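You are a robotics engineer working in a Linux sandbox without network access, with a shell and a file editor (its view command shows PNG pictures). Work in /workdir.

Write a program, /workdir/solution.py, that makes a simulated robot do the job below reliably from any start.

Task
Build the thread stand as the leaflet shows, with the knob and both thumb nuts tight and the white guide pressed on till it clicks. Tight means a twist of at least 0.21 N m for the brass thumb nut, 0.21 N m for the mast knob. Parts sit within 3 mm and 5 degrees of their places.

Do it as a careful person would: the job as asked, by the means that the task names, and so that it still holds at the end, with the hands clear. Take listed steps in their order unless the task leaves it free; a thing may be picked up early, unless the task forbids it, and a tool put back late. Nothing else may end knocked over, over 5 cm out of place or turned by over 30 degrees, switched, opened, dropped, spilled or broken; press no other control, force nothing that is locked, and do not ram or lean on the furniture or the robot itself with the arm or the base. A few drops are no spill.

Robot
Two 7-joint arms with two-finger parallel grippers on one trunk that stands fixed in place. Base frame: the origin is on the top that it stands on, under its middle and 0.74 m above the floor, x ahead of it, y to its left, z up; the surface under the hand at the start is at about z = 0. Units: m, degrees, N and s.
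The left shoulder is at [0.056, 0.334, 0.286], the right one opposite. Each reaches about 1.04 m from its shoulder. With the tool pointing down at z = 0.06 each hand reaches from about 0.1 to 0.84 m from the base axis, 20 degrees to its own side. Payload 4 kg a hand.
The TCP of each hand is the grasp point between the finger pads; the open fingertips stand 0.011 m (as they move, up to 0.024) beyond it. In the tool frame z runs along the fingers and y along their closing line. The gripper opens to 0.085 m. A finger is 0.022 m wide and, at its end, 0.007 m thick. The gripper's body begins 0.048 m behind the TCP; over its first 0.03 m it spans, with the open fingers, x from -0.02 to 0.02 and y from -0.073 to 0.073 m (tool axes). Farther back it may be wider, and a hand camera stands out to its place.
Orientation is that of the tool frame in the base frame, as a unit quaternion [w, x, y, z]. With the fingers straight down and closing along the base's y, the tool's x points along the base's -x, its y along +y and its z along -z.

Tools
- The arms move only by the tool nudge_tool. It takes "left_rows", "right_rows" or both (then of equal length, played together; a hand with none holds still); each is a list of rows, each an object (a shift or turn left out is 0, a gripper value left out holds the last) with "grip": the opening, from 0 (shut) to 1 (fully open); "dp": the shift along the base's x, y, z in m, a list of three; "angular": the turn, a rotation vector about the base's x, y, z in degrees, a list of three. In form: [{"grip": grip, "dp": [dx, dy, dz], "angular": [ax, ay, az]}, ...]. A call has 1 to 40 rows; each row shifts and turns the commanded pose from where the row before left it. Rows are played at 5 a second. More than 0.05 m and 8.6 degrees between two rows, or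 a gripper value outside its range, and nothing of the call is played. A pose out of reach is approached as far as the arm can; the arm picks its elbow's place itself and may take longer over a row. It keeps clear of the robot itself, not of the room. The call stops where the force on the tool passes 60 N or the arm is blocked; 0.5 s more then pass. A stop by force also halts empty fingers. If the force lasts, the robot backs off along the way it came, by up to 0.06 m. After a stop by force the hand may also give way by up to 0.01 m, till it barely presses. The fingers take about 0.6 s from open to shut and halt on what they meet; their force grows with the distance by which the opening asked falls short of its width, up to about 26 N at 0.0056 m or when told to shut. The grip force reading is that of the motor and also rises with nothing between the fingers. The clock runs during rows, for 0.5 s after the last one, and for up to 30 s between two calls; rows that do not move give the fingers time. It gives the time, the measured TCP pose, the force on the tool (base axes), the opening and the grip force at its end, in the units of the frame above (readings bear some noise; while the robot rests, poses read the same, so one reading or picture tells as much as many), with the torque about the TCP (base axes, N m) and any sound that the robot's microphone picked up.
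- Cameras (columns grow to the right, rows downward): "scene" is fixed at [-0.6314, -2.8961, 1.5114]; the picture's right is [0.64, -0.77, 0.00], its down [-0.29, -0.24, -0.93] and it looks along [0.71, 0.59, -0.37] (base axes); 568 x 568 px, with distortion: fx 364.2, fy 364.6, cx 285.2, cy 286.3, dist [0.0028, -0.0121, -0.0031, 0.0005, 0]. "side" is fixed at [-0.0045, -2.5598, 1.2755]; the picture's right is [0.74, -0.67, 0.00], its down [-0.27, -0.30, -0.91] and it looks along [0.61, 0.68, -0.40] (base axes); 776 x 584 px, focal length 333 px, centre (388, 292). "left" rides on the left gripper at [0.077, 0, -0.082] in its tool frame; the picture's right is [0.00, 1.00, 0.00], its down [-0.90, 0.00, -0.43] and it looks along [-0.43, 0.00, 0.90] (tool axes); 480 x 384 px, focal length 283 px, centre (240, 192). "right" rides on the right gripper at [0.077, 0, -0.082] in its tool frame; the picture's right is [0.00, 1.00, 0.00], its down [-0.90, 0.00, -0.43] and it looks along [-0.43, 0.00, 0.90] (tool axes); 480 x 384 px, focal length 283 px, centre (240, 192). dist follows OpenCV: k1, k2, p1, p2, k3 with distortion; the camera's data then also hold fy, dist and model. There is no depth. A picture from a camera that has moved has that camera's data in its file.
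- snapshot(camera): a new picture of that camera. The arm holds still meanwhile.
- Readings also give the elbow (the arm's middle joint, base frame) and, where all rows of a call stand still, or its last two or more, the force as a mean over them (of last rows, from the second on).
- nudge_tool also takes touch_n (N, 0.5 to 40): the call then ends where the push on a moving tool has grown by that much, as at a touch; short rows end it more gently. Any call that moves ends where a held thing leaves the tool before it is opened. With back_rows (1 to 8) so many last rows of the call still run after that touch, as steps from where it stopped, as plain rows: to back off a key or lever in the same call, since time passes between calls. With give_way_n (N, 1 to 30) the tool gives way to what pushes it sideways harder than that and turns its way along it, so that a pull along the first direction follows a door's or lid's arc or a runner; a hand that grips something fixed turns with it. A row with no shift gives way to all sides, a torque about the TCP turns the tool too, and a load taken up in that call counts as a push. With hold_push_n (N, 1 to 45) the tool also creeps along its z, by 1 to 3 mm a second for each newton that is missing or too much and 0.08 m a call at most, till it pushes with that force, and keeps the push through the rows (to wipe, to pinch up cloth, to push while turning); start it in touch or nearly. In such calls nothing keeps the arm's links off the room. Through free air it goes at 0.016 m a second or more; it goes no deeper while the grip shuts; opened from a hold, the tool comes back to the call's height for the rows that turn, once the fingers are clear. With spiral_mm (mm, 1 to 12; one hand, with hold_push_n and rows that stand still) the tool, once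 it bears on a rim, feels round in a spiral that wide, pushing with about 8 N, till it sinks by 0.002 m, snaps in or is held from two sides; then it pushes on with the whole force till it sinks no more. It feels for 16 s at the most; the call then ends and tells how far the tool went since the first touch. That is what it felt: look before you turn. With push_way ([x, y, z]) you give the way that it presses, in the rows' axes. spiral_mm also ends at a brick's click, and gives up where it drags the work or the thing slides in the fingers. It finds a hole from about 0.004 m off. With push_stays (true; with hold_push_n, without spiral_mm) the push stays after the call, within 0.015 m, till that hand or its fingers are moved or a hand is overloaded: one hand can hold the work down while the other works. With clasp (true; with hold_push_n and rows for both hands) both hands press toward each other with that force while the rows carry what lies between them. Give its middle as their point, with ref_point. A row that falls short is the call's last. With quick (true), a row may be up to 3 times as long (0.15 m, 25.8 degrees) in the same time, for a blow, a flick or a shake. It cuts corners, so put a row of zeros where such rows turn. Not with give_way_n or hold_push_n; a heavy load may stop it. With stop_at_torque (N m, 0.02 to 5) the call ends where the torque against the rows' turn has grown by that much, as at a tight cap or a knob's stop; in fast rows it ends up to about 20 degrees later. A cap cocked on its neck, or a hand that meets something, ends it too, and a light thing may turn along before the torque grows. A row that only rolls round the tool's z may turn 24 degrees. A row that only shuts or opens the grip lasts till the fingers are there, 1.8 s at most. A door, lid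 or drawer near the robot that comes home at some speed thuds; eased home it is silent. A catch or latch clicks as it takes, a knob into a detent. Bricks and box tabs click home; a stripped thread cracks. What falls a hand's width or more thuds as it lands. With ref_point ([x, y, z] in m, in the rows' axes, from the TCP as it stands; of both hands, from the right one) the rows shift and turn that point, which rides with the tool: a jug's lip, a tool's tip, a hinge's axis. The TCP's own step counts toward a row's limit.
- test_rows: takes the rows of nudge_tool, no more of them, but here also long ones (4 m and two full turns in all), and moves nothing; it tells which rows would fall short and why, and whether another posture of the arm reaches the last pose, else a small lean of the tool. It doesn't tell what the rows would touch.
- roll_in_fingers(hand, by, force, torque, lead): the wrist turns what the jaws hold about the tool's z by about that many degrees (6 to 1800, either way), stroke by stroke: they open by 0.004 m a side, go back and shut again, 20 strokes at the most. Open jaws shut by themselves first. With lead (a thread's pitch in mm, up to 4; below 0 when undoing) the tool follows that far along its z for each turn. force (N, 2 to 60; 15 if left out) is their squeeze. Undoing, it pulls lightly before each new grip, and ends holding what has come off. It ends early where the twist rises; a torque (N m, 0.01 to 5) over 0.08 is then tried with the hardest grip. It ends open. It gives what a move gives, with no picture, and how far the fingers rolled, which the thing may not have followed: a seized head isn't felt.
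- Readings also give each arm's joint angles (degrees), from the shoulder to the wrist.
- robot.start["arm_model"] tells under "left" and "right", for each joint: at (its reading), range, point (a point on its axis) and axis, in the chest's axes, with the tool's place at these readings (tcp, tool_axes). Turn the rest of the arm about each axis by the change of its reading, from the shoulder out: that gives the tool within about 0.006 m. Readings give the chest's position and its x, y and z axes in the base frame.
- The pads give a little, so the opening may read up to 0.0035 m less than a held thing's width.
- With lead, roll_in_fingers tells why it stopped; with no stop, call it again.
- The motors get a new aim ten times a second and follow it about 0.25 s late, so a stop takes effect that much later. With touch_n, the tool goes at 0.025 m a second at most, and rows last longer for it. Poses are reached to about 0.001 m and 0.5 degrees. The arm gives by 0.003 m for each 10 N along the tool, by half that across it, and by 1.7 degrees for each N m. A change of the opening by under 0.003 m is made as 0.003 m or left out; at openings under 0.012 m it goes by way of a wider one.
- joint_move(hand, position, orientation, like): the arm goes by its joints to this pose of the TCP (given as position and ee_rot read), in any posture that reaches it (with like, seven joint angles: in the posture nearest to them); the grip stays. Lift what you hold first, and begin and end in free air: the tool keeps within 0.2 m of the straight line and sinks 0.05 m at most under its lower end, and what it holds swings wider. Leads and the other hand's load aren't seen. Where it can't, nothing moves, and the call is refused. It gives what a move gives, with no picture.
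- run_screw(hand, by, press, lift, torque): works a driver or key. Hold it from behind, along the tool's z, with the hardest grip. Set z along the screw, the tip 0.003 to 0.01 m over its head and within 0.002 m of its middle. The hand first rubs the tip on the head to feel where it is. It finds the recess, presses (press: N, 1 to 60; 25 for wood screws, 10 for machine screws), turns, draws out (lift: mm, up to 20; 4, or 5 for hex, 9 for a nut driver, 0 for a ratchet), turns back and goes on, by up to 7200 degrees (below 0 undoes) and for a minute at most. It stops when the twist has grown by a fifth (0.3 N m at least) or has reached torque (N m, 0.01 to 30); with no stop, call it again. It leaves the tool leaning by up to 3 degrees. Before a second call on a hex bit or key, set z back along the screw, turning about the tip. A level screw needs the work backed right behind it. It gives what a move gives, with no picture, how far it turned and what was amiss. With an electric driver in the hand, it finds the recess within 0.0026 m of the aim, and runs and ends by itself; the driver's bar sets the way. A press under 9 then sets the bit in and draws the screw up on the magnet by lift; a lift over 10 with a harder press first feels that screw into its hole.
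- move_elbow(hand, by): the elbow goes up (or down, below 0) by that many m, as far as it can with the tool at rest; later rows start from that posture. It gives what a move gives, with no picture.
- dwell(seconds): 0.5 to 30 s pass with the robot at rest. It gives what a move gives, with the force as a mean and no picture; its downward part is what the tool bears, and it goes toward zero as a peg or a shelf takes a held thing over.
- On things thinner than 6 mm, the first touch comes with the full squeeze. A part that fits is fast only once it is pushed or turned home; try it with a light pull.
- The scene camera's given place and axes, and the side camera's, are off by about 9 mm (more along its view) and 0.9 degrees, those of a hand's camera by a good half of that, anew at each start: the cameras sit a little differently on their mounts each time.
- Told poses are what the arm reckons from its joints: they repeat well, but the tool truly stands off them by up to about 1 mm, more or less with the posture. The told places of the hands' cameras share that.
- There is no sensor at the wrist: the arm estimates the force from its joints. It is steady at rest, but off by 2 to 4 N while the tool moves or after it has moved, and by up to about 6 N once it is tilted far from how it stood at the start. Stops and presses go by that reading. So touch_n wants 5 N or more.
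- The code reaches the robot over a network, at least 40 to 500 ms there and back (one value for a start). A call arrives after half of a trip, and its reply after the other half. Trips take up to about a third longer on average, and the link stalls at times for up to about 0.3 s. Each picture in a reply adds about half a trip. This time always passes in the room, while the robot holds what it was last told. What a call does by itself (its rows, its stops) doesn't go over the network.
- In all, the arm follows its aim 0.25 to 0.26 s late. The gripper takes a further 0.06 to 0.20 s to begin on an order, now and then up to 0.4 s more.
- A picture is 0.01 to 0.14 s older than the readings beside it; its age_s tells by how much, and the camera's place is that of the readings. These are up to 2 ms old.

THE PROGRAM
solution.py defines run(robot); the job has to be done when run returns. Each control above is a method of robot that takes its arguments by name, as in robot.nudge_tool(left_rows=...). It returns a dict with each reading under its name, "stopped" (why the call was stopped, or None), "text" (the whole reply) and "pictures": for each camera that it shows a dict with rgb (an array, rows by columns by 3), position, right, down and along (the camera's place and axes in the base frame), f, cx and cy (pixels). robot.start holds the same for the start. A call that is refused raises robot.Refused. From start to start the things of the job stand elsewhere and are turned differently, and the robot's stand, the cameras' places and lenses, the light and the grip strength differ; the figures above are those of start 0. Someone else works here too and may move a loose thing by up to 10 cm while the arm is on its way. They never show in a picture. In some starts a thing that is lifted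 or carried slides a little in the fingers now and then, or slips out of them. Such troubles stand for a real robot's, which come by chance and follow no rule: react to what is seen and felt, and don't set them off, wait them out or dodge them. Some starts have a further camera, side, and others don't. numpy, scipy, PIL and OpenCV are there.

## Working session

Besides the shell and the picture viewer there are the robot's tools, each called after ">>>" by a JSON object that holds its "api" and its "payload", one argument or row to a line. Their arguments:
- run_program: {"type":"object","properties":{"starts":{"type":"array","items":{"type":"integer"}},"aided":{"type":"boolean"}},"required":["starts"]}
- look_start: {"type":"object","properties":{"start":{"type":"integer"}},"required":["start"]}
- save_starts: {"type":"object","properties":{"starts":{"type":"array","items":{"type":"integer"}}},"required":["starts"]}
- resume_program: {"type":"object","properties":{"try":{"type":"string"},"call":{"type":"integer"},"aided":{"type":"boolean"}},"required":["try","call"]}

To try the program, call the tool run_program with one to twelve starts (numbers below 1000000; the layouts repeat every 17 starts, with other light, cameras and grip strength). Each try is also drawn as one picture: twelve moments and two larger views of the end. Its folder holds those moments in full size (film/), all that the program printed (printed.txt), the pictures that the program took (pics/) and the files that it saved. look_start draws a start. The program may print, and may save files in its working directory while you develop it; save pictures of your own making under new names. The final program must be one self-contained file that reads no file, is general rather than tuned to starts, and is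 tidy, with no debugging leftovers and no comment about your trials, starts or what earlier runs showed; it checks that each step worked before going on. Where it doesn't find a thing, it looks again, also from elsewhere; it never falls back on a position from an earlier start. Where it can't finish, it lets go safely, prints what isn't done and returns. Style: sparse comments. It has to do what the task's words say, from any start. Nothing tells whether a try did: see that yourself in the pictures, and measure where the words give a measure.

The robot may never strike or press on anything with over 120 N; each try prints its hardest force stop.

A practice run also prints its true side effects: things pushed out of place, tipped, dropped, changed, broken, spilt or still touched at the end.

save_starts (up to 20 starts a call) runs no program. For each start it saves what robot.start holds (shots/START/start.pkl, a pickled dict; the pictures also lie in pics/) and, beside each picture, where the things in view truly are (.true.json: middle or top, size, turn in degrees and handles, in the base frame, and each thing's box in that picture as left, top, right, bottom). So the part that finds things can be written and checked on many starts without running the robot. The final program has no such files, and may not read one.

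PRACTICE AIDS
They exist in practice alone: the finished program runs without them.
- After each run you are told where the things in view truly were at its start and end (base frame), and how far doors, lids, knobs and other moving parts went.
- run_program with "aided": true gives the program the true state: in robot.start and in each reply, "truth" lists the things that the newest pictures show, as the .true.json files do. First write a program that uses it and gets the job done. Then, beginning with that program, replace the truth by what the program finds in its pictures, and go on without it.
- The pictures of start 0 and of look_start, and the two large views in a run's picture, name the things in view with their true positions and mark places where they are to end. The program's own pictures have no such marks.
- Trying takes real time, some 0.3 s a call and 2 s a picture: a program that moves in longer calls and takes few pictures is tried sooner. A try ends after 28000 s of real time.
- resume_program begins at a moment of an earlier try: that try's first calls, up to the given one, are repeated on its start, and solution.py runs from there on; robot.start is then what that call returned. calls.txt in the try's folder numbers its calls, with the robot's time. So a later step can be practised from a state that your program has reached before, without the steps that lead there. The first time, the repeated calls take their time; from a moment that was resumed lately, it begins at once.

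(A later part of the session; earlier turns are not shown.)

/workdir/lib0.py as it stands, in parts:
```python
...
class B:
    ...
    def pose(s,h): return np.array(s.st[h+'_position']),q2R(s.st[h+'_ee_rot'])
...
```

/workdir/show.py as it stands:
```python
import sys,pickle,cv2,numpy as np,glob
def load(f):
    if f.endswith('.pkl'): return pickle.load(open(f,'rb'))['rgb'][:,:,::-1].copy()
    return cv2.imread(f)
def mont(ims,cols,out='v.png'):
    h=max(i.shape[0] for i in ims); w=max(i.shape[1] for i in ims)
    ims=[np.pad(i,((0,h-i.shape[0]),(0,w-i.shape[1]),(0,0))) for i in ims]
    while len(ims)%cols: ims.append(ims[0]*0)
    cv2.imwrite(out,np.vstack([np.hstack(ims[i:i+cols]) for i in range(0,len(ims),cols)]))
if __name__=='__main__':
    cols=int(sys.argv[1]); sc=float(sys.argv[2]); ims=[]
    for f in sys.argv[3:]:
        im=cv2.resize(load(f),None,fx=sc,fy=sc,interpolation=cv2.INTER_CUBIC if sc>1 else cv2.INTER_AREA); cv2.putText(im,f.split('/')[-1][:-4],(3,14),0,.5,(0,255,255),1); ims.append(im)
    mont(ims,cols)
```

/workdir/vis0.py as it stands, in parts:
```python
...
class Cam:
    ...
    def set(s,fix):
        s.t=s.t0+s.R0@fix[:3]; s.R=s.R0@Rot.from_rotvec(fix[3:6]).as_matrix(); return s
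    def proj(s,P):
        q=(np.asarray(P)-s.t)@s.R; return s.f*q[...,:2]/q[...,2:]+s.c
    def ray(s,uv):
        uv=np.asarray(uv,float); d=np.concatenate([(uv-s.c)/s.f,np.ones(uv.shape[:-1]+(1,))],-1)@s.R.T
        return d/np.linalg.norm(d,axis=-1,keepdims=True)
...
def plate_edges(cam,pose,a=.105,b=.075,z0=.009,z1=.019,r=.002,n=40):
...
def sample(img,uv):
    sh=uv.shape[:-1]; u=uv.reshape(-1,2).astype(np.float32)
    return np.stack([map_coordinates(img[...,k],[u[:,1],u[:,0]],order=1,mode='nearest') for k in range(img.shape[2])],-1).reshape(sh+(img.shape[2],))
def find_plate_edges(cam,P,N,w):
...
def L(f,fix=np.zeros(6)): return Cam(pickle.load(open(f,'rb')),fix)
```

View /workdir/v.png

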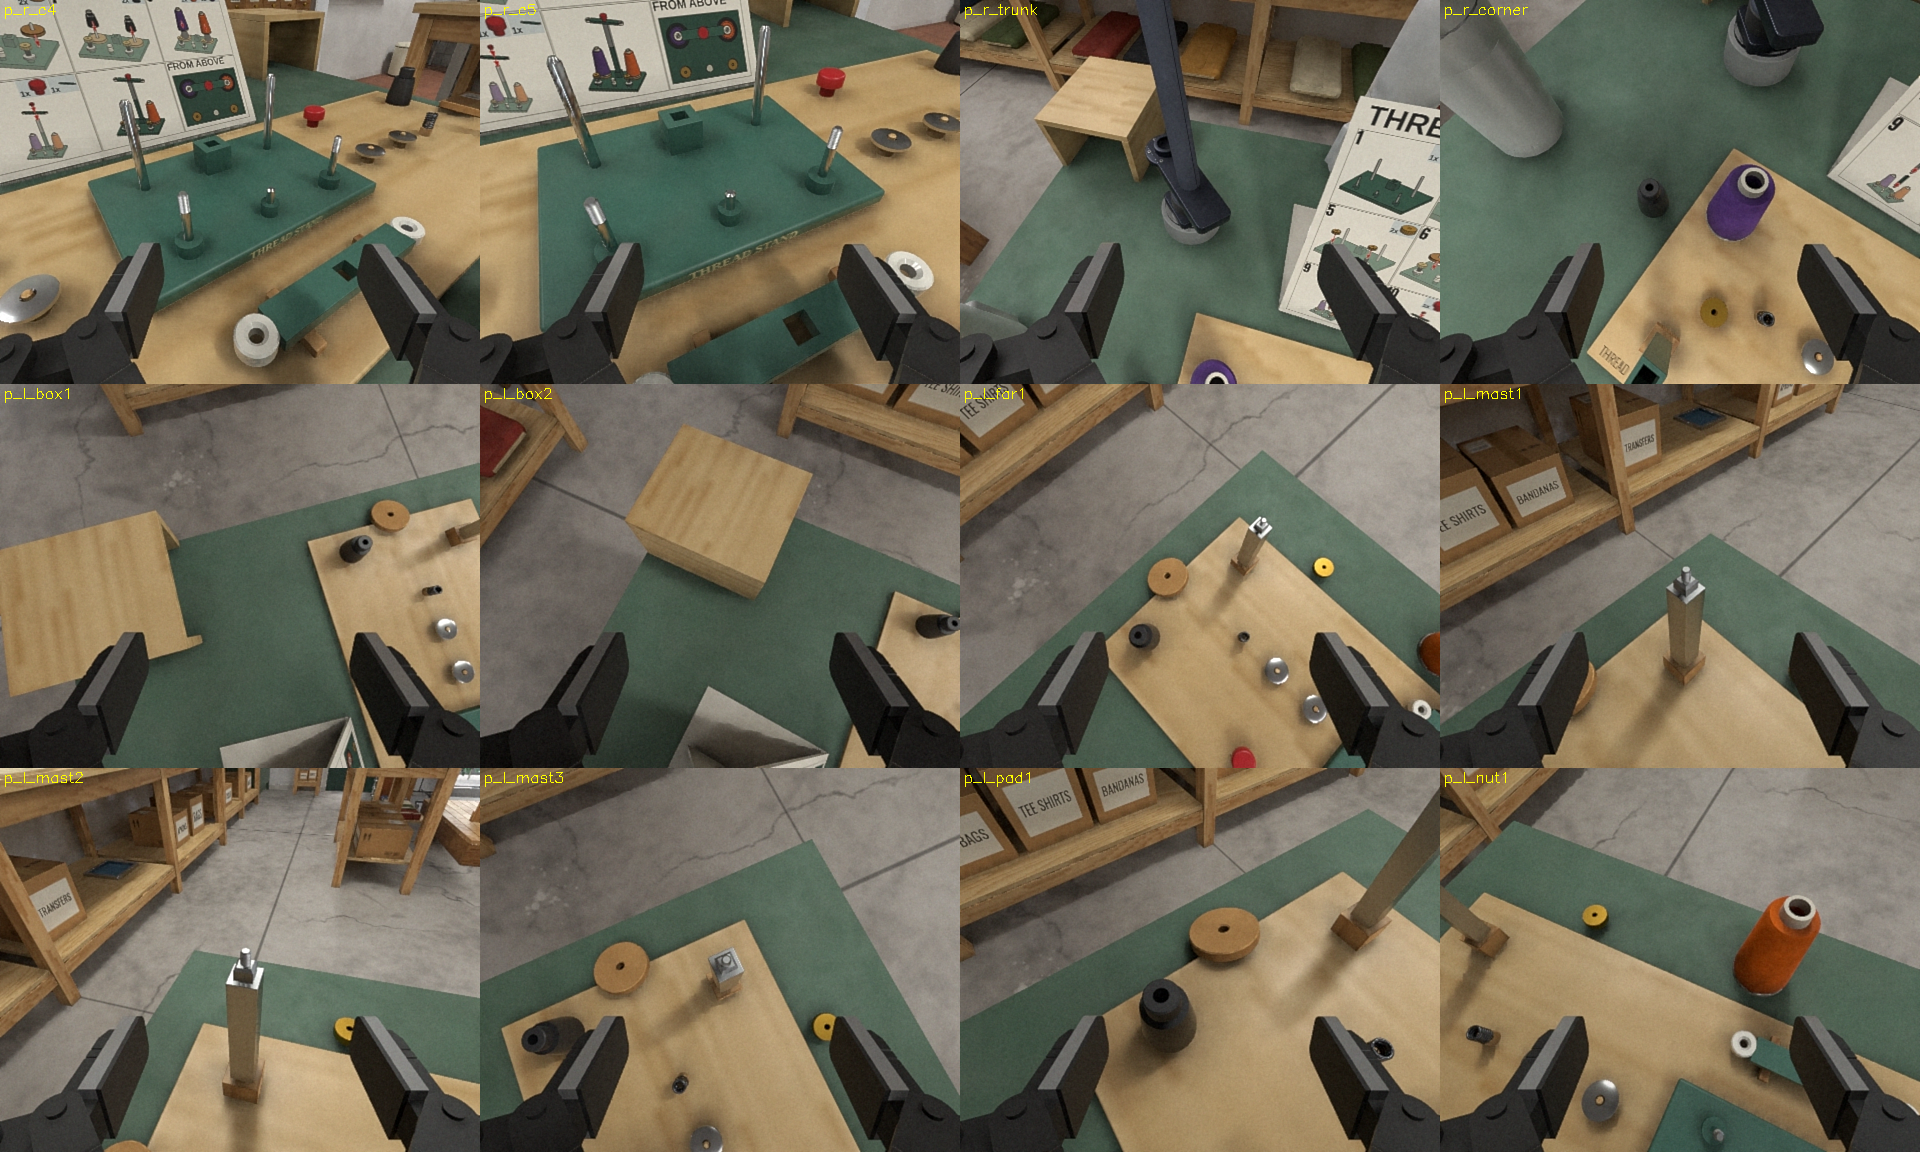

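```bash
cd /workdir
cat > t3.py <<'E'
from vis0 import *
import vis0
def cal(cams,pose,fixed=None):
    x=np.r_[np.zeros(6),pose,0,0,.021,.002,0,0]
    def geo(x,c): return plate_edges(c,np.r_[x[6:9],x[9]],z1=x[11],r=x[12],a=.105+x[13],b=.075+x[14])
    for w in(22,8,3,2):
        obs=[]
        for c in cams:
            c.set(x[:6]); obs.append(find_plate_edges(c,*geo(x,c),w))
        def res(x):
            r=[]
            for c,(e,n,ok) in zip(cams,obs):
                c.set(x[:6]); P,_=geo(x,c); r.append((((c.proj(P)-e)*n).sum(1)+x[10])[ok])
            return np.r_[np.concatenate(r),x[9]/3e-3,x[10]*.3,(x[12]-.002)/1e-3,x[13:]/1e-3]
        x=least_squares(res,x,loss='cauchy',f_scale=.3,x_scale=[1e-3]*10+[.3]+[1e-3]*4).x
    res(x)
    print('fix',x[:3]*1e3,np.degrees(x[3:6]),'pose',x[6:8],np.degrees(x[8]),'dz',x[9]*1e3,'bias',x[10],'z1,r,size',x[11:]*1e3)
    for c,(e,n,ok) in zip(cams,obs):
        P,_=geo(x,c); r=((c.proj(P)-e)*n).sum(1)+x[10]
        print('   ',c.name,[(int(o.sum()),round(float(np.median(q[o])),2) if o.any() else None) for q,o in zip(r.reshape(4,-1),ok.reshape(4,-1))])
    return x
X={}
for h in 'rl':
    fs=sorted(glob.glob(f'runs/003_start0/p_{h}_base*')+glob.glob(f'runs/003_start0/p_{h}_[nt][ei]*')+glob.glob(f'runs/004_start0/p_{h}_c[0-9]*'))
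    cams=[L(f) for f in fs]
    for c,f in zip(cams,fs): c.name=f[16:]
    X[h]=cal(cams,[0.509,0.127,np.radians(45)])
pickle.dump(X,open('cal0.pkl','wb'))
E
python3 t3.py
```

```text
fix [-7.6596 -1.7025 -5.3339] [-0.5634 -0.2335 -0.1102] pose [0.5092 0.1274] 44.85332611046749 dz 5.6627576141883935 bias -0.20279511064126401 z1,r,size [16.2137  2.0948 -0.2071 -0.2033]
    p_r_base_-20.pkl [(37, -0.09), (40, -0.05), (40, 0.4), (34, -0.3)]
    p_r_base_135.pkl [(40, -0.03), (40, 0.2), (35, 0.15), (40, 0.04)]
    p_r_base_225.pkl [(40, -0.02), (34, -0.0), (40, 0.02), (40, 0.0)]
    p_r_base_290.pkl [(40, 0.15), (36, 0.08), (40, -0.16), (38, 0.12)]
    p_r_base_45.pkl [(35, -0.47), (40, 0.07), (40, -0.17), (40, -0.06)]
    p_r_near_135.pkl [(28, -0.11), (24, -0.1), (35, 0.11), (40, 0.25)]
    p_r_near_225.pkl [(40, 0.04), (29, -0.21), (31, -0.31), (40, 0.1)]
    p_r_near_45.pkl [(32, 0.06), (40, -0.25), (29, 0.01), (40, 0.07)]
    p_r_tilt_225_25.pkl [(40, 0.23), (40, -0.35), (40, -0.02), (40, -0.16)]
    p_r_c1.pkl [(40, -0.45), (40, 0.05), (40, 0.03), (40, -0.25)]
    p_r_c10.pkl [(39, 0.04), (40, -0.25), (36, 0.06), (40, -0.23)]
    p_r_c2.pkl [(35, 0.28), (40, -0.03), (33, -0.0), (40, 0.04)]
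    p_r_c3.pkl [(35, 0.14), (29, -0.24), (37, 0.06), (40, 0.15)]
    p_r_c4.pkl [(36, 0.26), (29, 0.23), (30, -0.07), (15, -2.83)]
    p_r_c5.pkl [(36, -0.16), (40, 0.32), (29, -0.24), (1, -2.57)]
    p_r_c6.pkl [(36, 0.0), (34, 0.13), (35, -0.05), (36, 0.13)]
    p_r_c8.pkl [(40, -0.11), (40, 0.12), (37, 0.2), (40, -0.33)]
fix [-3.3774  1.361  -2.1619] [ 0.2681 -0.2871  0.0212] pose [0.5094 0.1271] 44.86357225351038 dz 7.133996812072235 bias -0.027616145771541402 z1,r,size [16.3352  3.5121  0.0213 -0.0492]
    p_l_base_0.pkl [(37, -0.09), (40, -0.08), (40, 0.04), (33, -0.11)]
    p_l_base_180.pkl [(40, 0.14), (36, -0.15), (37, 0.03), (40, 0.04)]
    p_l_base_225.pkl [(40, -0.03), (35, 0.19), (40, -0.12), (40, 0.22)]
    p_l_base_90.pkl [(35, -0.03), (40, 0.05), (38, 0.08), (40, -0.01)]
    p_l_c1.pkl [(40, -0.07), (40, -0.02), (40, 0.14), (40, -0.17)]
    p_l_c2.pkl [(37, -0.09), (40, 0.05), (38, 0.02), (32, -0.05)]
    p_l_c3.pkl [(40, 0.1), (37, 0.06), (40, -0.22), (36, 0.15)]
```

```bash
cd /workdir; mkdir -p src; cat > src/a_head.py <<'E'
"""Builds the thread stand: finds each part with the hand cameras, fits it, and checks it."""
import itertools

import cv2
import numpy as np
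from scipy.optimize import least_squares
from scipy.spatial.transform import Rotation

MM = 1e-3
EX, EY, EZ = np.eye(3)
HANDS = ('right', 'left')


def unit(v):
    v = np.asarray(v, float)
    return v / (np.linalg.norm(v, axis=-1, keepdims=True) + 1e-12)


def norm(v):
    return np.linalg.norm(v, axis=-1)


def turn(axis, degrees):
    return Rotation.from_rotvec(unit(axis) * np.radians(degrees)).as_matrix()


def heading(degrees):
    return np.array([np.cos(np.radians(degrees)), np.sin(np.radians(degrees)), 0.0])


def bearing(v):
    return np.degrees(np.arctan2(v[1], v[0]))


def angle(a, b):
    return np.degrees(np.arccos(np.clip(unit(a) @ unit(b), -1, 1)))


def wrap(degrees, period=360):
    return (degrees + period / 2) % period - period / 2


def swing(a, b):
    """The least rotation that takes direction a to direction b."""
    axis = np.cross(a, b)
    if norm(axis) < 1e-9:
        axis = np.cross(a, EX if abs(a[0]) < 0.9 else EY)
    return turn(axis, angle(a, b))


class Pose:
    def __init__(self, p=(0, 0, 0), R=np.eye(3)):
        self.p, self.R = np.array(p, float), np.array(R, float)

    def __mul__(self, other):
        return Pose(self.p + self.R @ other.p, self.R @ other.R)

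    def __call__(self, points):
        return np.asarray(points) @ self.R.T + self.p

    @property
    def z(self):
        return self.R[:, 2]

    def inv(self):
        return Pose(-self.R.T @ self.p, self.R.T)

    def local(self, points):
        return (np.asarray(points) - self.p) @ self.R

    def shifted(self, d):
        return Pose(self.p + d, self.R)

    def up(self, dz):
        return self.shifted(dz * EZ)

    def nudged(self, x):
        return Pose(self.p + x[:3], Rotation.from_rotvec(x[3:6]).as_matrix() @ self.R)

    def degrees_to(self, other):
        return np.degrees(Rotation.from_matrix(other.R @ self.R.T).magnitude())
E
cat > src/b_shapes.py <<'E'


# ---------------------------------------------------------------- shapes (sizes in mm)

class Turned:
    """A solid of revolution; its profile (r, z) runs from the bottom outward, up and inward."""

    def __init__(self, profile, at=(0, 0, 0)):
        self.at = np.array(at) * MM
        self.profile = V = np.array(profile, float) * MM
        step = np.roll(V, -1, 0) - V
        self.normals = unit(np.c_[step[:, 1], -step[:, 0]])
        self.z0 = V[:, 1].min() - MM
        cells = np.round((V - [0, self.z0]) * 5000).astype(np.int32)
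        self.grid = np.zeros(cells.max(0)[::-1] + 6, np.uint8)
        cv2.fillPoly(self.grid, [cells], 1)
        self.grid = cv2.erode(self.grid, np.ones((3, 3), np.uint8))

    def inside(self, P):
        P = P - self.at
        col = (np.hypot(P[..., 0], P[..., 1]) * 5000 + 0.5).astype(int)
        row = ((P[..., 2] - self.z0) * 5000 + 0.5).astype(int)
        return self.grid[row.clip(0, len(self.grid) - 1), col.clip(0, self.grid.shape[1] - 1)] > 0

    def edges(self, eye, spacing):
        """Points, tangents and the normals of the faces on either side, for rims and limbs."""
        eye = eye - self.at
        out = []
        for k, (r, z) in enumerate(self.profile):
            before, after = self.normals[k - 1], self.normals[k]
            if r > 0:
                t = np.linspace(0, 2 * np.pi, max(12, int(2 * np.pi * r / spacing)), endpoint=False)
                e = np.c_[np.cos(t), np.sin(t), 0 * t]
                out.append((r * e + z * EZ, e[:, [1, 0, 2]] * [-1, 1, 0],
                            before[0] * e + before[1] * EZ, after[0] * e + after[1] * EZ))
            r2, z2 = self.profile[(k + 1) % len(self.profile)]
            count = int(np.hypot(r2 - r, z2 - z) / spacing)
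            if after[0] < 0.05 or not count:
                continue
            cosine = (after[0] * r + after[1] * (z - eye[2])) / (after[0] * np.hypot(*eye[:2]) + 1e-9)
            for side in (-1, 1) if abs(cosine) < 1 else ():
                t = np.arctan2(eye[1], eye[0]) + side * np.arccos(cosine)
                e = np.array([np.cos(t), np.sin(t), 0])
                a, b = r * e + z * EZ, r2 * e + z2 * EZ
                P = a + (np.arange(count)[:, None] + 0.5) / count * (b - a)
                n, lean = after[0] * e + after[1] * EZ, 0.01 * unit(eye - P)
                out.append((P, np.tile(unit(b - a), (count, 1)), n + lean, n - lean))
        P, T, A, B = map(np.vstack, zip(*out))
        return P + self.at, T, A, B

    def surface(self, spacing):
        out = []
        for a, b, n in zip(self.profile, np.roll(self.profile, -1, 0), self.normals):
            count = max(1, int(round(norm(b - a) / spacing)))
            for r, z in a + np.arange(count)[:, None] / count * (b - a) if max(a[0], b[0]) > 0 else ():
                t = np.linspace(0, 2 * np.pi, max(1, int(np.ceil(2 * np.pi * r / spacing))), endpoint=False)
                out.append(np.c_[r * np.cos(t), r * np.sin(t), z + 0 * t])
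        return np.vstack(out) + self.at


class Block:
    """A box from z0 to z1, with a square hole of that half width and depth in its top."""

    def __init__(self, half_x, half_y, z0, z1, hole=(0, 0), at=(0, 0)):
        self.mid = np.array([*at, (z0 + z1) / 2]) * MM
        self.half = np.array([half_x, half_y, (z1 - z0) / 2]) * MM
        self.hole = np.array(hole) * MM

    def inside(self, P):
        Q = P - self.mid
        hollow = (abs(Q[..., :2]) < self.hole[0]).all(-1) & (Q[..., 2] > self.half[2] - self.hole[1])
        return (abs(Q) < self.half - 0.2 * MM).all(-1) & ~hollow

    def edges(self, eye, spacing):
        axes, lines = np.eye(3), []
        for k, s, t in itertools.product(range(3), (-1, 1), (-1, 1)):
            a, b = s * axes[k - 1], t * axes[k - 2]
            lines.append(((a + b) * self.half, axes[k], self.half[k], a, b))
        for a in (EX, EY, -EX, -EY) if self.hole[0] else ():
            lines.append((a * self.hole[0] + self.half[2] * EZ, np.cross(a, EZ), self.hole[0], EZ, -a))
        out = []
        for mid, along, half, a, b in lines:
            count = max(1, int(2 * half / spacing))
            P = self.mid + mid + ((np.arange(count)[:, None] + 0.5) / count * 2 - 1) * half * along
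            out.append([P] + [np.tile(v, (count, 1)) for v in (along, a, b)])
        return tuple(map(np.vstack, zip(*out)))

    def surface(self, spacing):
        ticks = [np.linspace(-1, 1, 1 + int(np.ceil(2 * h / spacing))) for h in self.half]
        Q = np.stack(np.meshgrid(*ticks), -1).reshape(-1, 3)
        return self.mid + Q[abs(Q).max(1) > 0.999] * self.half


class Shape:
    def __init__(self, *solids):
        self.solids = solids
        self.skin = np.vstack([s.surface(3 * MM) for s in solids])
        self.size = norm(np.ptp(self.skin, axis=0))
        self.height = self.skin[:, 2].max()
        self.middle = self.height / 2 * EZ

    def inside(self, P):
        return np.any([s.inside(P) for s in self.solids], 0)

    def shades(self, P, eye):
        steps = np.r_[0.8, np.geomspace(1.6, self.size / MM, 14)] * MM
        return self.inside(P[:, None] + steps[:, None] * unit(eye - P)[:, None]).any(1)

    def outline(self, eye, spacing):
        """The edges seen from eye: points, tangents, and outward normals (zero on inner creases)."""
        P, T, A, B = map(np.vstack, zip(*[s.edges(eye, spacing) for s in self.solids]))
        front_a, front_b = ((eye - P) * A).sum(1) > 0, ((eye - P) * B).sum(1) > 0
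        rim = front_a != front_b
        keep = rim | (front_a & front_b & ((A * B).sum(1) < 0.75))
        P, T, N = P[keep], T[keep], (unit(A + B) * rim[:, None])[keep]
        seen = ~self.shades(P, eye)
        return P[seen], T[seen], N[seen]


def rod(r, z0, z1, at=(0, 0, 0)):
    return Turned([(0, z0), (r, z0), (r, z1), (0, z1)], at)
E
cat > ov.py <<'E'
import pickle,glob,sys
exec(open('src/a_head.py').read()); exec(open('src/b_shapes.py').read())
from vis0 import L,sample
from show import mont
np.set_printoptions(precision=4,suppress=True,linewidth=170)
X=pickle.load(open('cal0.pkl','rb'))
def cam(f):
    if not f.endswith('pkl'):
        f=glob.glob(f'runs/00[34]_start0/p_{f}.pkl')[0]
    return L(f,X[f.split('/p_')[1][0]][:6])
def over(c,shape,pose,S=380,margin=1.25,draw=True):
    P,T,N=shape.outline(pose.local(c.t),norm(c.t-pose.p)/c.f*2.5)
    uv=c.proj(pose(P)); m=(uv.min(0)+uv.max(0))/2; w=np.ptp(uv,axis=0).max()*margin+8; k=S/w
    M=np.array([[k,0,S/2-k*m[0]],[0,k,S/2-k*m[1]]])
    im=cv2.warpAffine(c.rgb[:,:,::-1].copy(),M,(S,S),flags=cv2.INTER_CUBIC)
    im=(255*(im/255.)**.7).astype(np.uint8)
    for q,n in zip(uv,N):
        if draw: cv2.circle(im,tuple(np.round((M@[*q,1])*8).astype(int)),7,(0,0,255) if n.any() else (255,100,0),-1,cv2.LINE_AA,3)
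    return im
def measure(make,x0,names,wins=(3,2,1.5,1.5),sig=None):
    """make(x)->(shape,pose); fits x to the edges in the named pictures"""
    cams=[cam(n) for n in names]; x=np.array(x0,float)
    def dist(c,sh,po,e,n):
        P,T,N=sh.outline(po.local(c.t),norm(c.t-po.p)/c.f*.5)
        uv=c.proj(po(P)); t=unit(c.proj(po(P+1e-4*T))-uv)
        d=norm(uv[None]-e[:,None])+10*abs(t@n.T).T
        k=d.argmin(1); nn=np.c_[t[k,1],-t[k,0]]; nn*=np.sign((nn*n).sum(1))[:,None]
        return ((uv[k]-e)*nn).sum(1)
    for w in wins:
        sh,po=make(x); obs=[]
        for c in cams:
            P,T,N=sh.outline(po.local(c.t),norm(c.t-po.p)/c.f*2); uv=c.proj(po(P)); t=unit(c.proj(po(P+1e-4*T))-uv); n=np.c_[t[:,1],-t[:,0]]
            s=np.arange(-w-1,w+1.01,.25); img=np.sqrt(c.rgb.astype(np.float32))
            prof=sum(sample(img,uv[:,None]+s[None,:,None]*n[:,None]+k*t[:,None]) for k in(-1,0,1))/3
            g=norm(prof[:,4:]-prof[:,:-4]); k=g.argmax(1); ok=(g.max(1)>.6)&(k>0)&(k<g.shape[1]-1)&(uv>3).all(1)&(uv<[476,380]).all(1)
            e=uv+s[k+2][:,None]*n; obs.append((uv[ok],n[ok],s[k+2][ok]))
        def f(x):
            sh,po=make(x); return np.concatenate([dist(c,sh,po,uv,n) for c,(uv,n,s) in zip(cams,obs)])
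        f0=f(x); y=np.concatenate([o[2] for o in obs])
        J=np.stack([np.clip(f(x+.2*d)-f0,-1.2,1.2)/.2 for d in np.eye(len(x))],1)
        r=least_squares(lambda d:np.r_[J@d-y,d*.5],0*x,loss='cauchy',f_scale=.4); x=x+r.x
    print(np.round(x,2),'med',np.median(abs(r.fun)).round(2),len(y))
    return x,[over(c,*make(x)) for c in cams]
PL=Pose([0.5093,0.1273,0],turn(EZ,44.87))
E
cat > t4.py <<'E'
from ov import *
V=['r_c4','r_c5','r_c3','r_near_135','r_near_225','r_near_45']
def tri(names,uvs):
    A=np.zeros((3,3));b=np.zeros(3)
    for n,uv in zip(names,uvs):
        c=cam(n); d=c.ray(uv); M=np.eye(3)-np.outer(d,d); A+=M; b+=M@c.t
    return PL.local(np.linalg.solve(A,b))*1e3
print(tri(['r_c4','r_c5','r_near_135'],[(184,195),(111,202),(369,199.5)]))
print(tri(['r_c4','r_c5','r_near_135'],[(271,189),(250,191),(254,182)]))
print(tri(['r_c4','r_c5'],[(124,101),(72,57)]))
print(tri(['r_c4','r_c5','r_near_135'],[(213,145),(201,115),(252,281.5)]))
def base(x=0):
    return Shape(Block(105,75,9,21),*[Turned([(0,21),(9,21),(9,31),(3,31),(3,61),(2,62),(0,62)],(s*66,-52,0)) for s in(-1,1)],
      Turned([(0,21),(7,21),(7,31),(3,31),(3,41),(0,41)],(0,-52,0)),*[Turned([(0,21),(3.5,21),(3.5,95),(1.5,98),(0,98)],(s*66,32,0)) for s in(-1,1)],Block(13,13,21,41,(6,18),(0,32)))
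mont([over(cam(n),base(),PL,800,1.0) for n in ('r_c5','r_c3','r_near_135','r_c2')],2)
E
python3 t4.py
```

```text
[-65.5531 -52.7221  67.0403]
[  0.0989 -52.4308  44.444 ]
[-65.5338  35.0764  95.8899]
[ 0.6697 30.6763 46.1338]
```

View /workdir/v.png

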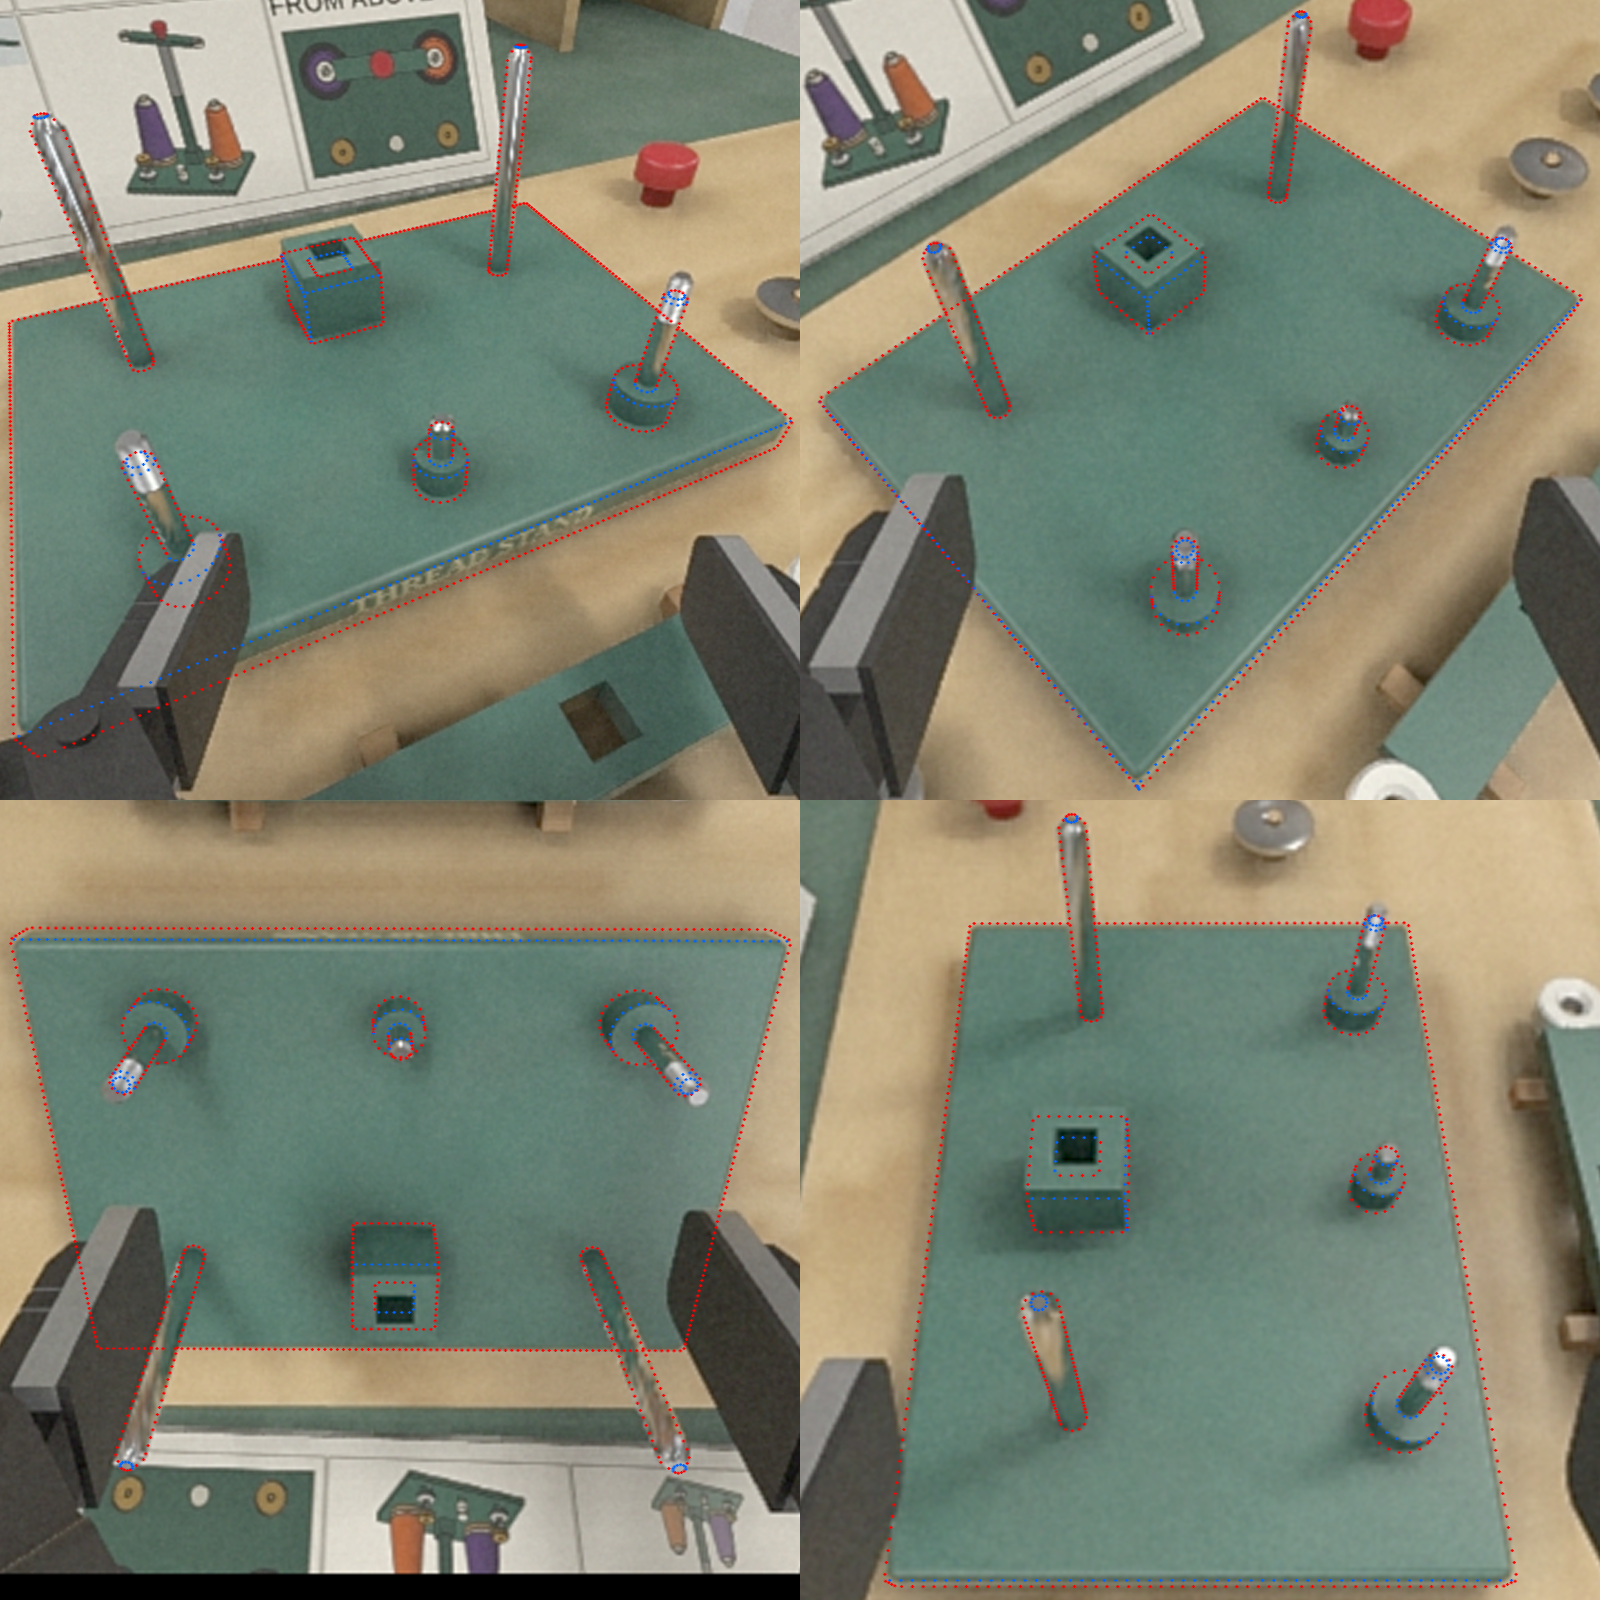

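```bash
cd /workdir; cat > t5.py <<'E'
from ov import *
V=['r_c4','r_c5','r_c3','r_c2','r_near_135','r_near_225','r_near_45','r_c6','r_base_135']
ims=[]
def at(u,v,z=0): return PL*Pose(np.array([u,v,z])*MM)
for s in(-1,1):
    print('stud u v boss_r boss_z r top'); x,i=measure(lambda x:(Shape(Turned([(0,21),(x[2],21),(x[2],x[3]),(x[4],x[3]),(x[4],x[5]-1),(x[4]-1,x[5]),(0,x[5])])),at(x[0],x[1])),[66*s,-52,9,31,3,67],V); ims+=i[1:3]
    print('spindle u v r top'); x,i=measure(lambda x:(Shape(Turned([(0,21),(x[2],21),(x[2],x[3]-3),(x[2]-2,x[3]),(0,x[3])])),at(x[0],x[1])),[66*s,32,3.5,98],V); ims+=i[1:2]
print('pin');x,i=measure(lambda x:(Shape(Turned([(0,21),(x[2],21),(x[2],x[3]),(x[4],x[3]),(x[4],x[5]-1),(x[4]-1,x[5]),(0,x[5])])),at(x[0],x[1])),[0,-52,7,31,3,44],V); ims+=i[:3]
print('socket');x,i=measure(lambda x:(Shape(Block(x[2],x[2],21,x[3],(x[4],18))),at(x[0],x[1])),[0,32,13,45,5.5],V); ims+=i[1:4]
mont(ims,4)
E
python3 t5.py
```

```text
stud u v boss_r boss_z r top
[-65.83 -51.84   8.78  32.19   2.68  67.73] med 0.49 945
spindle u v r top
[-65.87  32.18   3.83  97.39] med 0.49 770
stud u v boss_r boss_z r top
[ 66.22 -51.69   8.76  32.1    2.79  67.26] med 0.27 872
spindle u v r top
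[66.09 32.16  3.78 97.44] med 0.49 718
pin
[  0.1  -51.76   6.69  32.17   2.68  43.53] med 0.48 603
socket
[ 0.02 32.26 12.82 46.06  5.57] med 0.25 903
```

View /workdir/v.png

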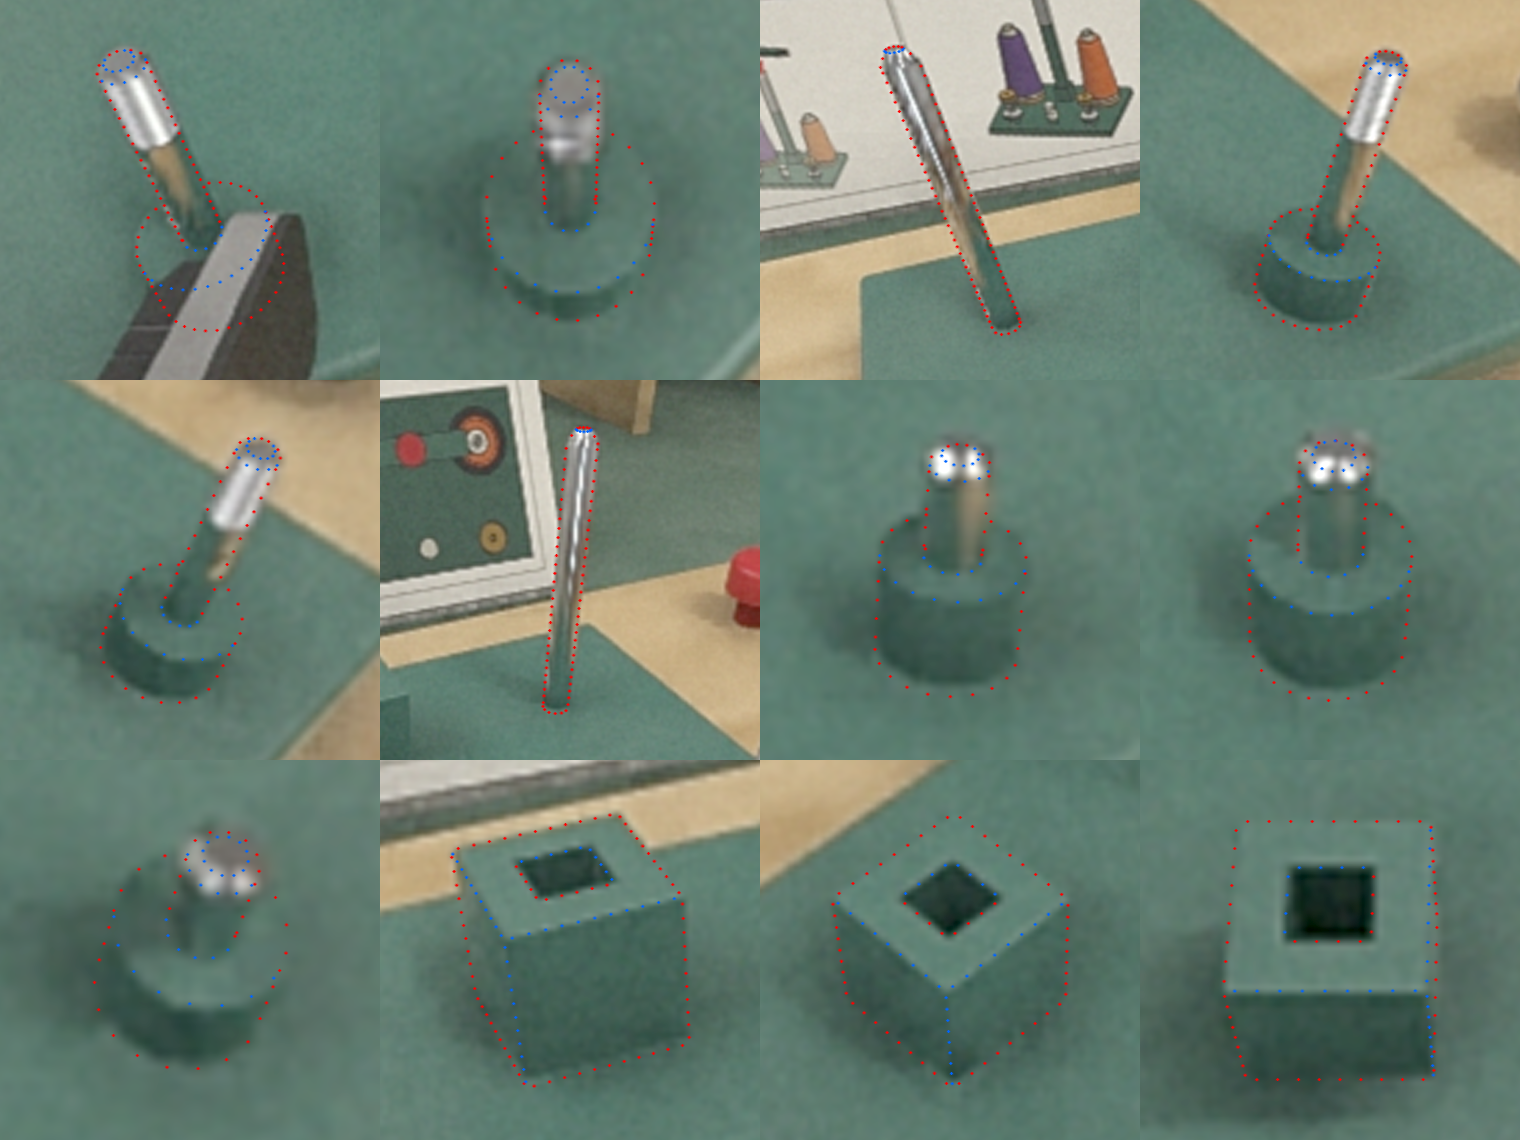

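```bash
cd /workdir
cat > t6.py <<'E'
from ov import *
ims=[]
def W(x,y,z,R=np.eye(3)): return Pose(np.array([x,y,z])*MM,R)
V=['r_china_45','r_china_135','r_china_225','r_disc_225','r_disc_135']
print('guide'); x,i=measure(lambda x:(Shape(Turned([(x[4],0),(8.2,0),(9,.8),(9,x[5]),(x[6],x[7]),(9,x[8]),(9,x[9]),(x[10],24),(0,24),(0,14),(x[4],14)])),W(x[0],x[1],x[2],turn(EZ,x[3])@turn(EY,90))),[368,3.6,18,148,3.5,12,5.5,16,20,22,6],V,(5,3,2,1.5,1.5)); ims+=i[:4]
print('disc'); x,i=measure(lambda x:(Shape(Turned([(x[3],0),(x[4],x[5]),(x[4],4-x[5]),(x[3],4)])),W(*x[:3])),[378,-49,19.5,4,15,.7],['r_disc_45','r_disc_135','r_disc_225','r_china_135','r_c4']); ims+=[i[0],i[2],i[4]]
print('spring'); x,i=measure(lambda x:(Shape(Turned([(x[3],0),(x[4],0),(x[4],x[5]),(x[3],x[5])])),W(*x[:3])),[337,-90,19,4.5,7,18],['r_disc_135','r_disc_225','r_china_135','r_china_225','r_cone_225']); ims+=i[1:3]
print('nut'); x,i=measure(lambda x:(Shape(Turned([(x[3],0),(7,0),(7,x[5]),(x[4],x[5]),(x[4],x[2]),(x[3],x[2])])),W(*x[:2],9)),[324,-137,14,3,14,4],['r_disc_225','r_china_225','r_cone_225','r_cone_135','r_mast_135','r_mast_225']); ims+=i[:2]
print('pad'); x,i=measure(lambda x:(Shape(Turned([(x[3],0),(x[4],0),(x[4],x[2]),(x[3],x[2])])),W(*x[:2],9)),[433,-107,10,4.5,29],['r_disc_225','r_disc_45','r_base_225','r_mast_135','r_near_225']); ims+=i[:1]
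print('holder'); x,i=measure(lambda x:(Shape(Turned([(x[2],0),(x[3],0),(x[4],x[5]),(x[6],x[5]),(x[6],54),(x[2],54)])),W(*x[:2],9)),[725,427,4.5,18,13,42,10],['l_pad1','l_mast3','l_box1','l_far1','r_c4']); ims+=[i[0],i[1],i[4]]
print('cone'); x,i=measure(lambda x:(Shape(Turned([(19,0),(x[2],0),(x[2],x[3]),(x[4],x[3]),(x[5],x[6]),(x[7],x[8]),(x[7],112),(x[9],112)])),W(*x[:2],9)),[228,-95,29,3,28,20,95,12,103,8],['r_cone_135','r_cone_225','r_mast_135','r_mast_225','r_corner']); ims+=i[:4]
print('knob'); x,i=measure(lambda x:(Shape(Turned([(0,0),(x[2],0),(x[2],x[3]),(x[4],x[3]),(x[4],22.5),(x[4]-1.5,24),(0,24)])),W(*x[:2],9)),[585,304,7,12,14],['r_c5','r_c4','r_near_135','l_knob_0','r_c3']); ims+=i[:1]
mont([cv2.resize(i,(320,320),interpolation=cv2.INTER_AREA) for i in ims],5)
E
python3 t6.py
```

```text
guide
[367.82   4.18  17.44 152.13   3.11  15.4    8.53  15.78  22.14  22.39   6.78] med 0.53 454
disc
[378.38 -48.82  19.98   2.8   14.97   1.9 ] med 0.22 544
spring
[337.14 -89.69  19.01   4.51   6.27  17.13] med 0.45 347
nut
[ 323.74 -137.35   13.31    2.72   13.44    4.6 ] med 0.47 493
pad
[ 432.61 -107.71    8.46    4.3    28.9 ] med 0.26 751
holder
[725.9  427.18   3.87  18.28  14.29  40.35  10.44] med 0.29 610
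cone
[228.64 -95.2   26.18   7.01  28.82  20.41  97.25  10.99 100.52   7.53] med 0.26 1182
knob
[586.02 303.92   7.75  11.1   13.6 ] med 0.5 460
```

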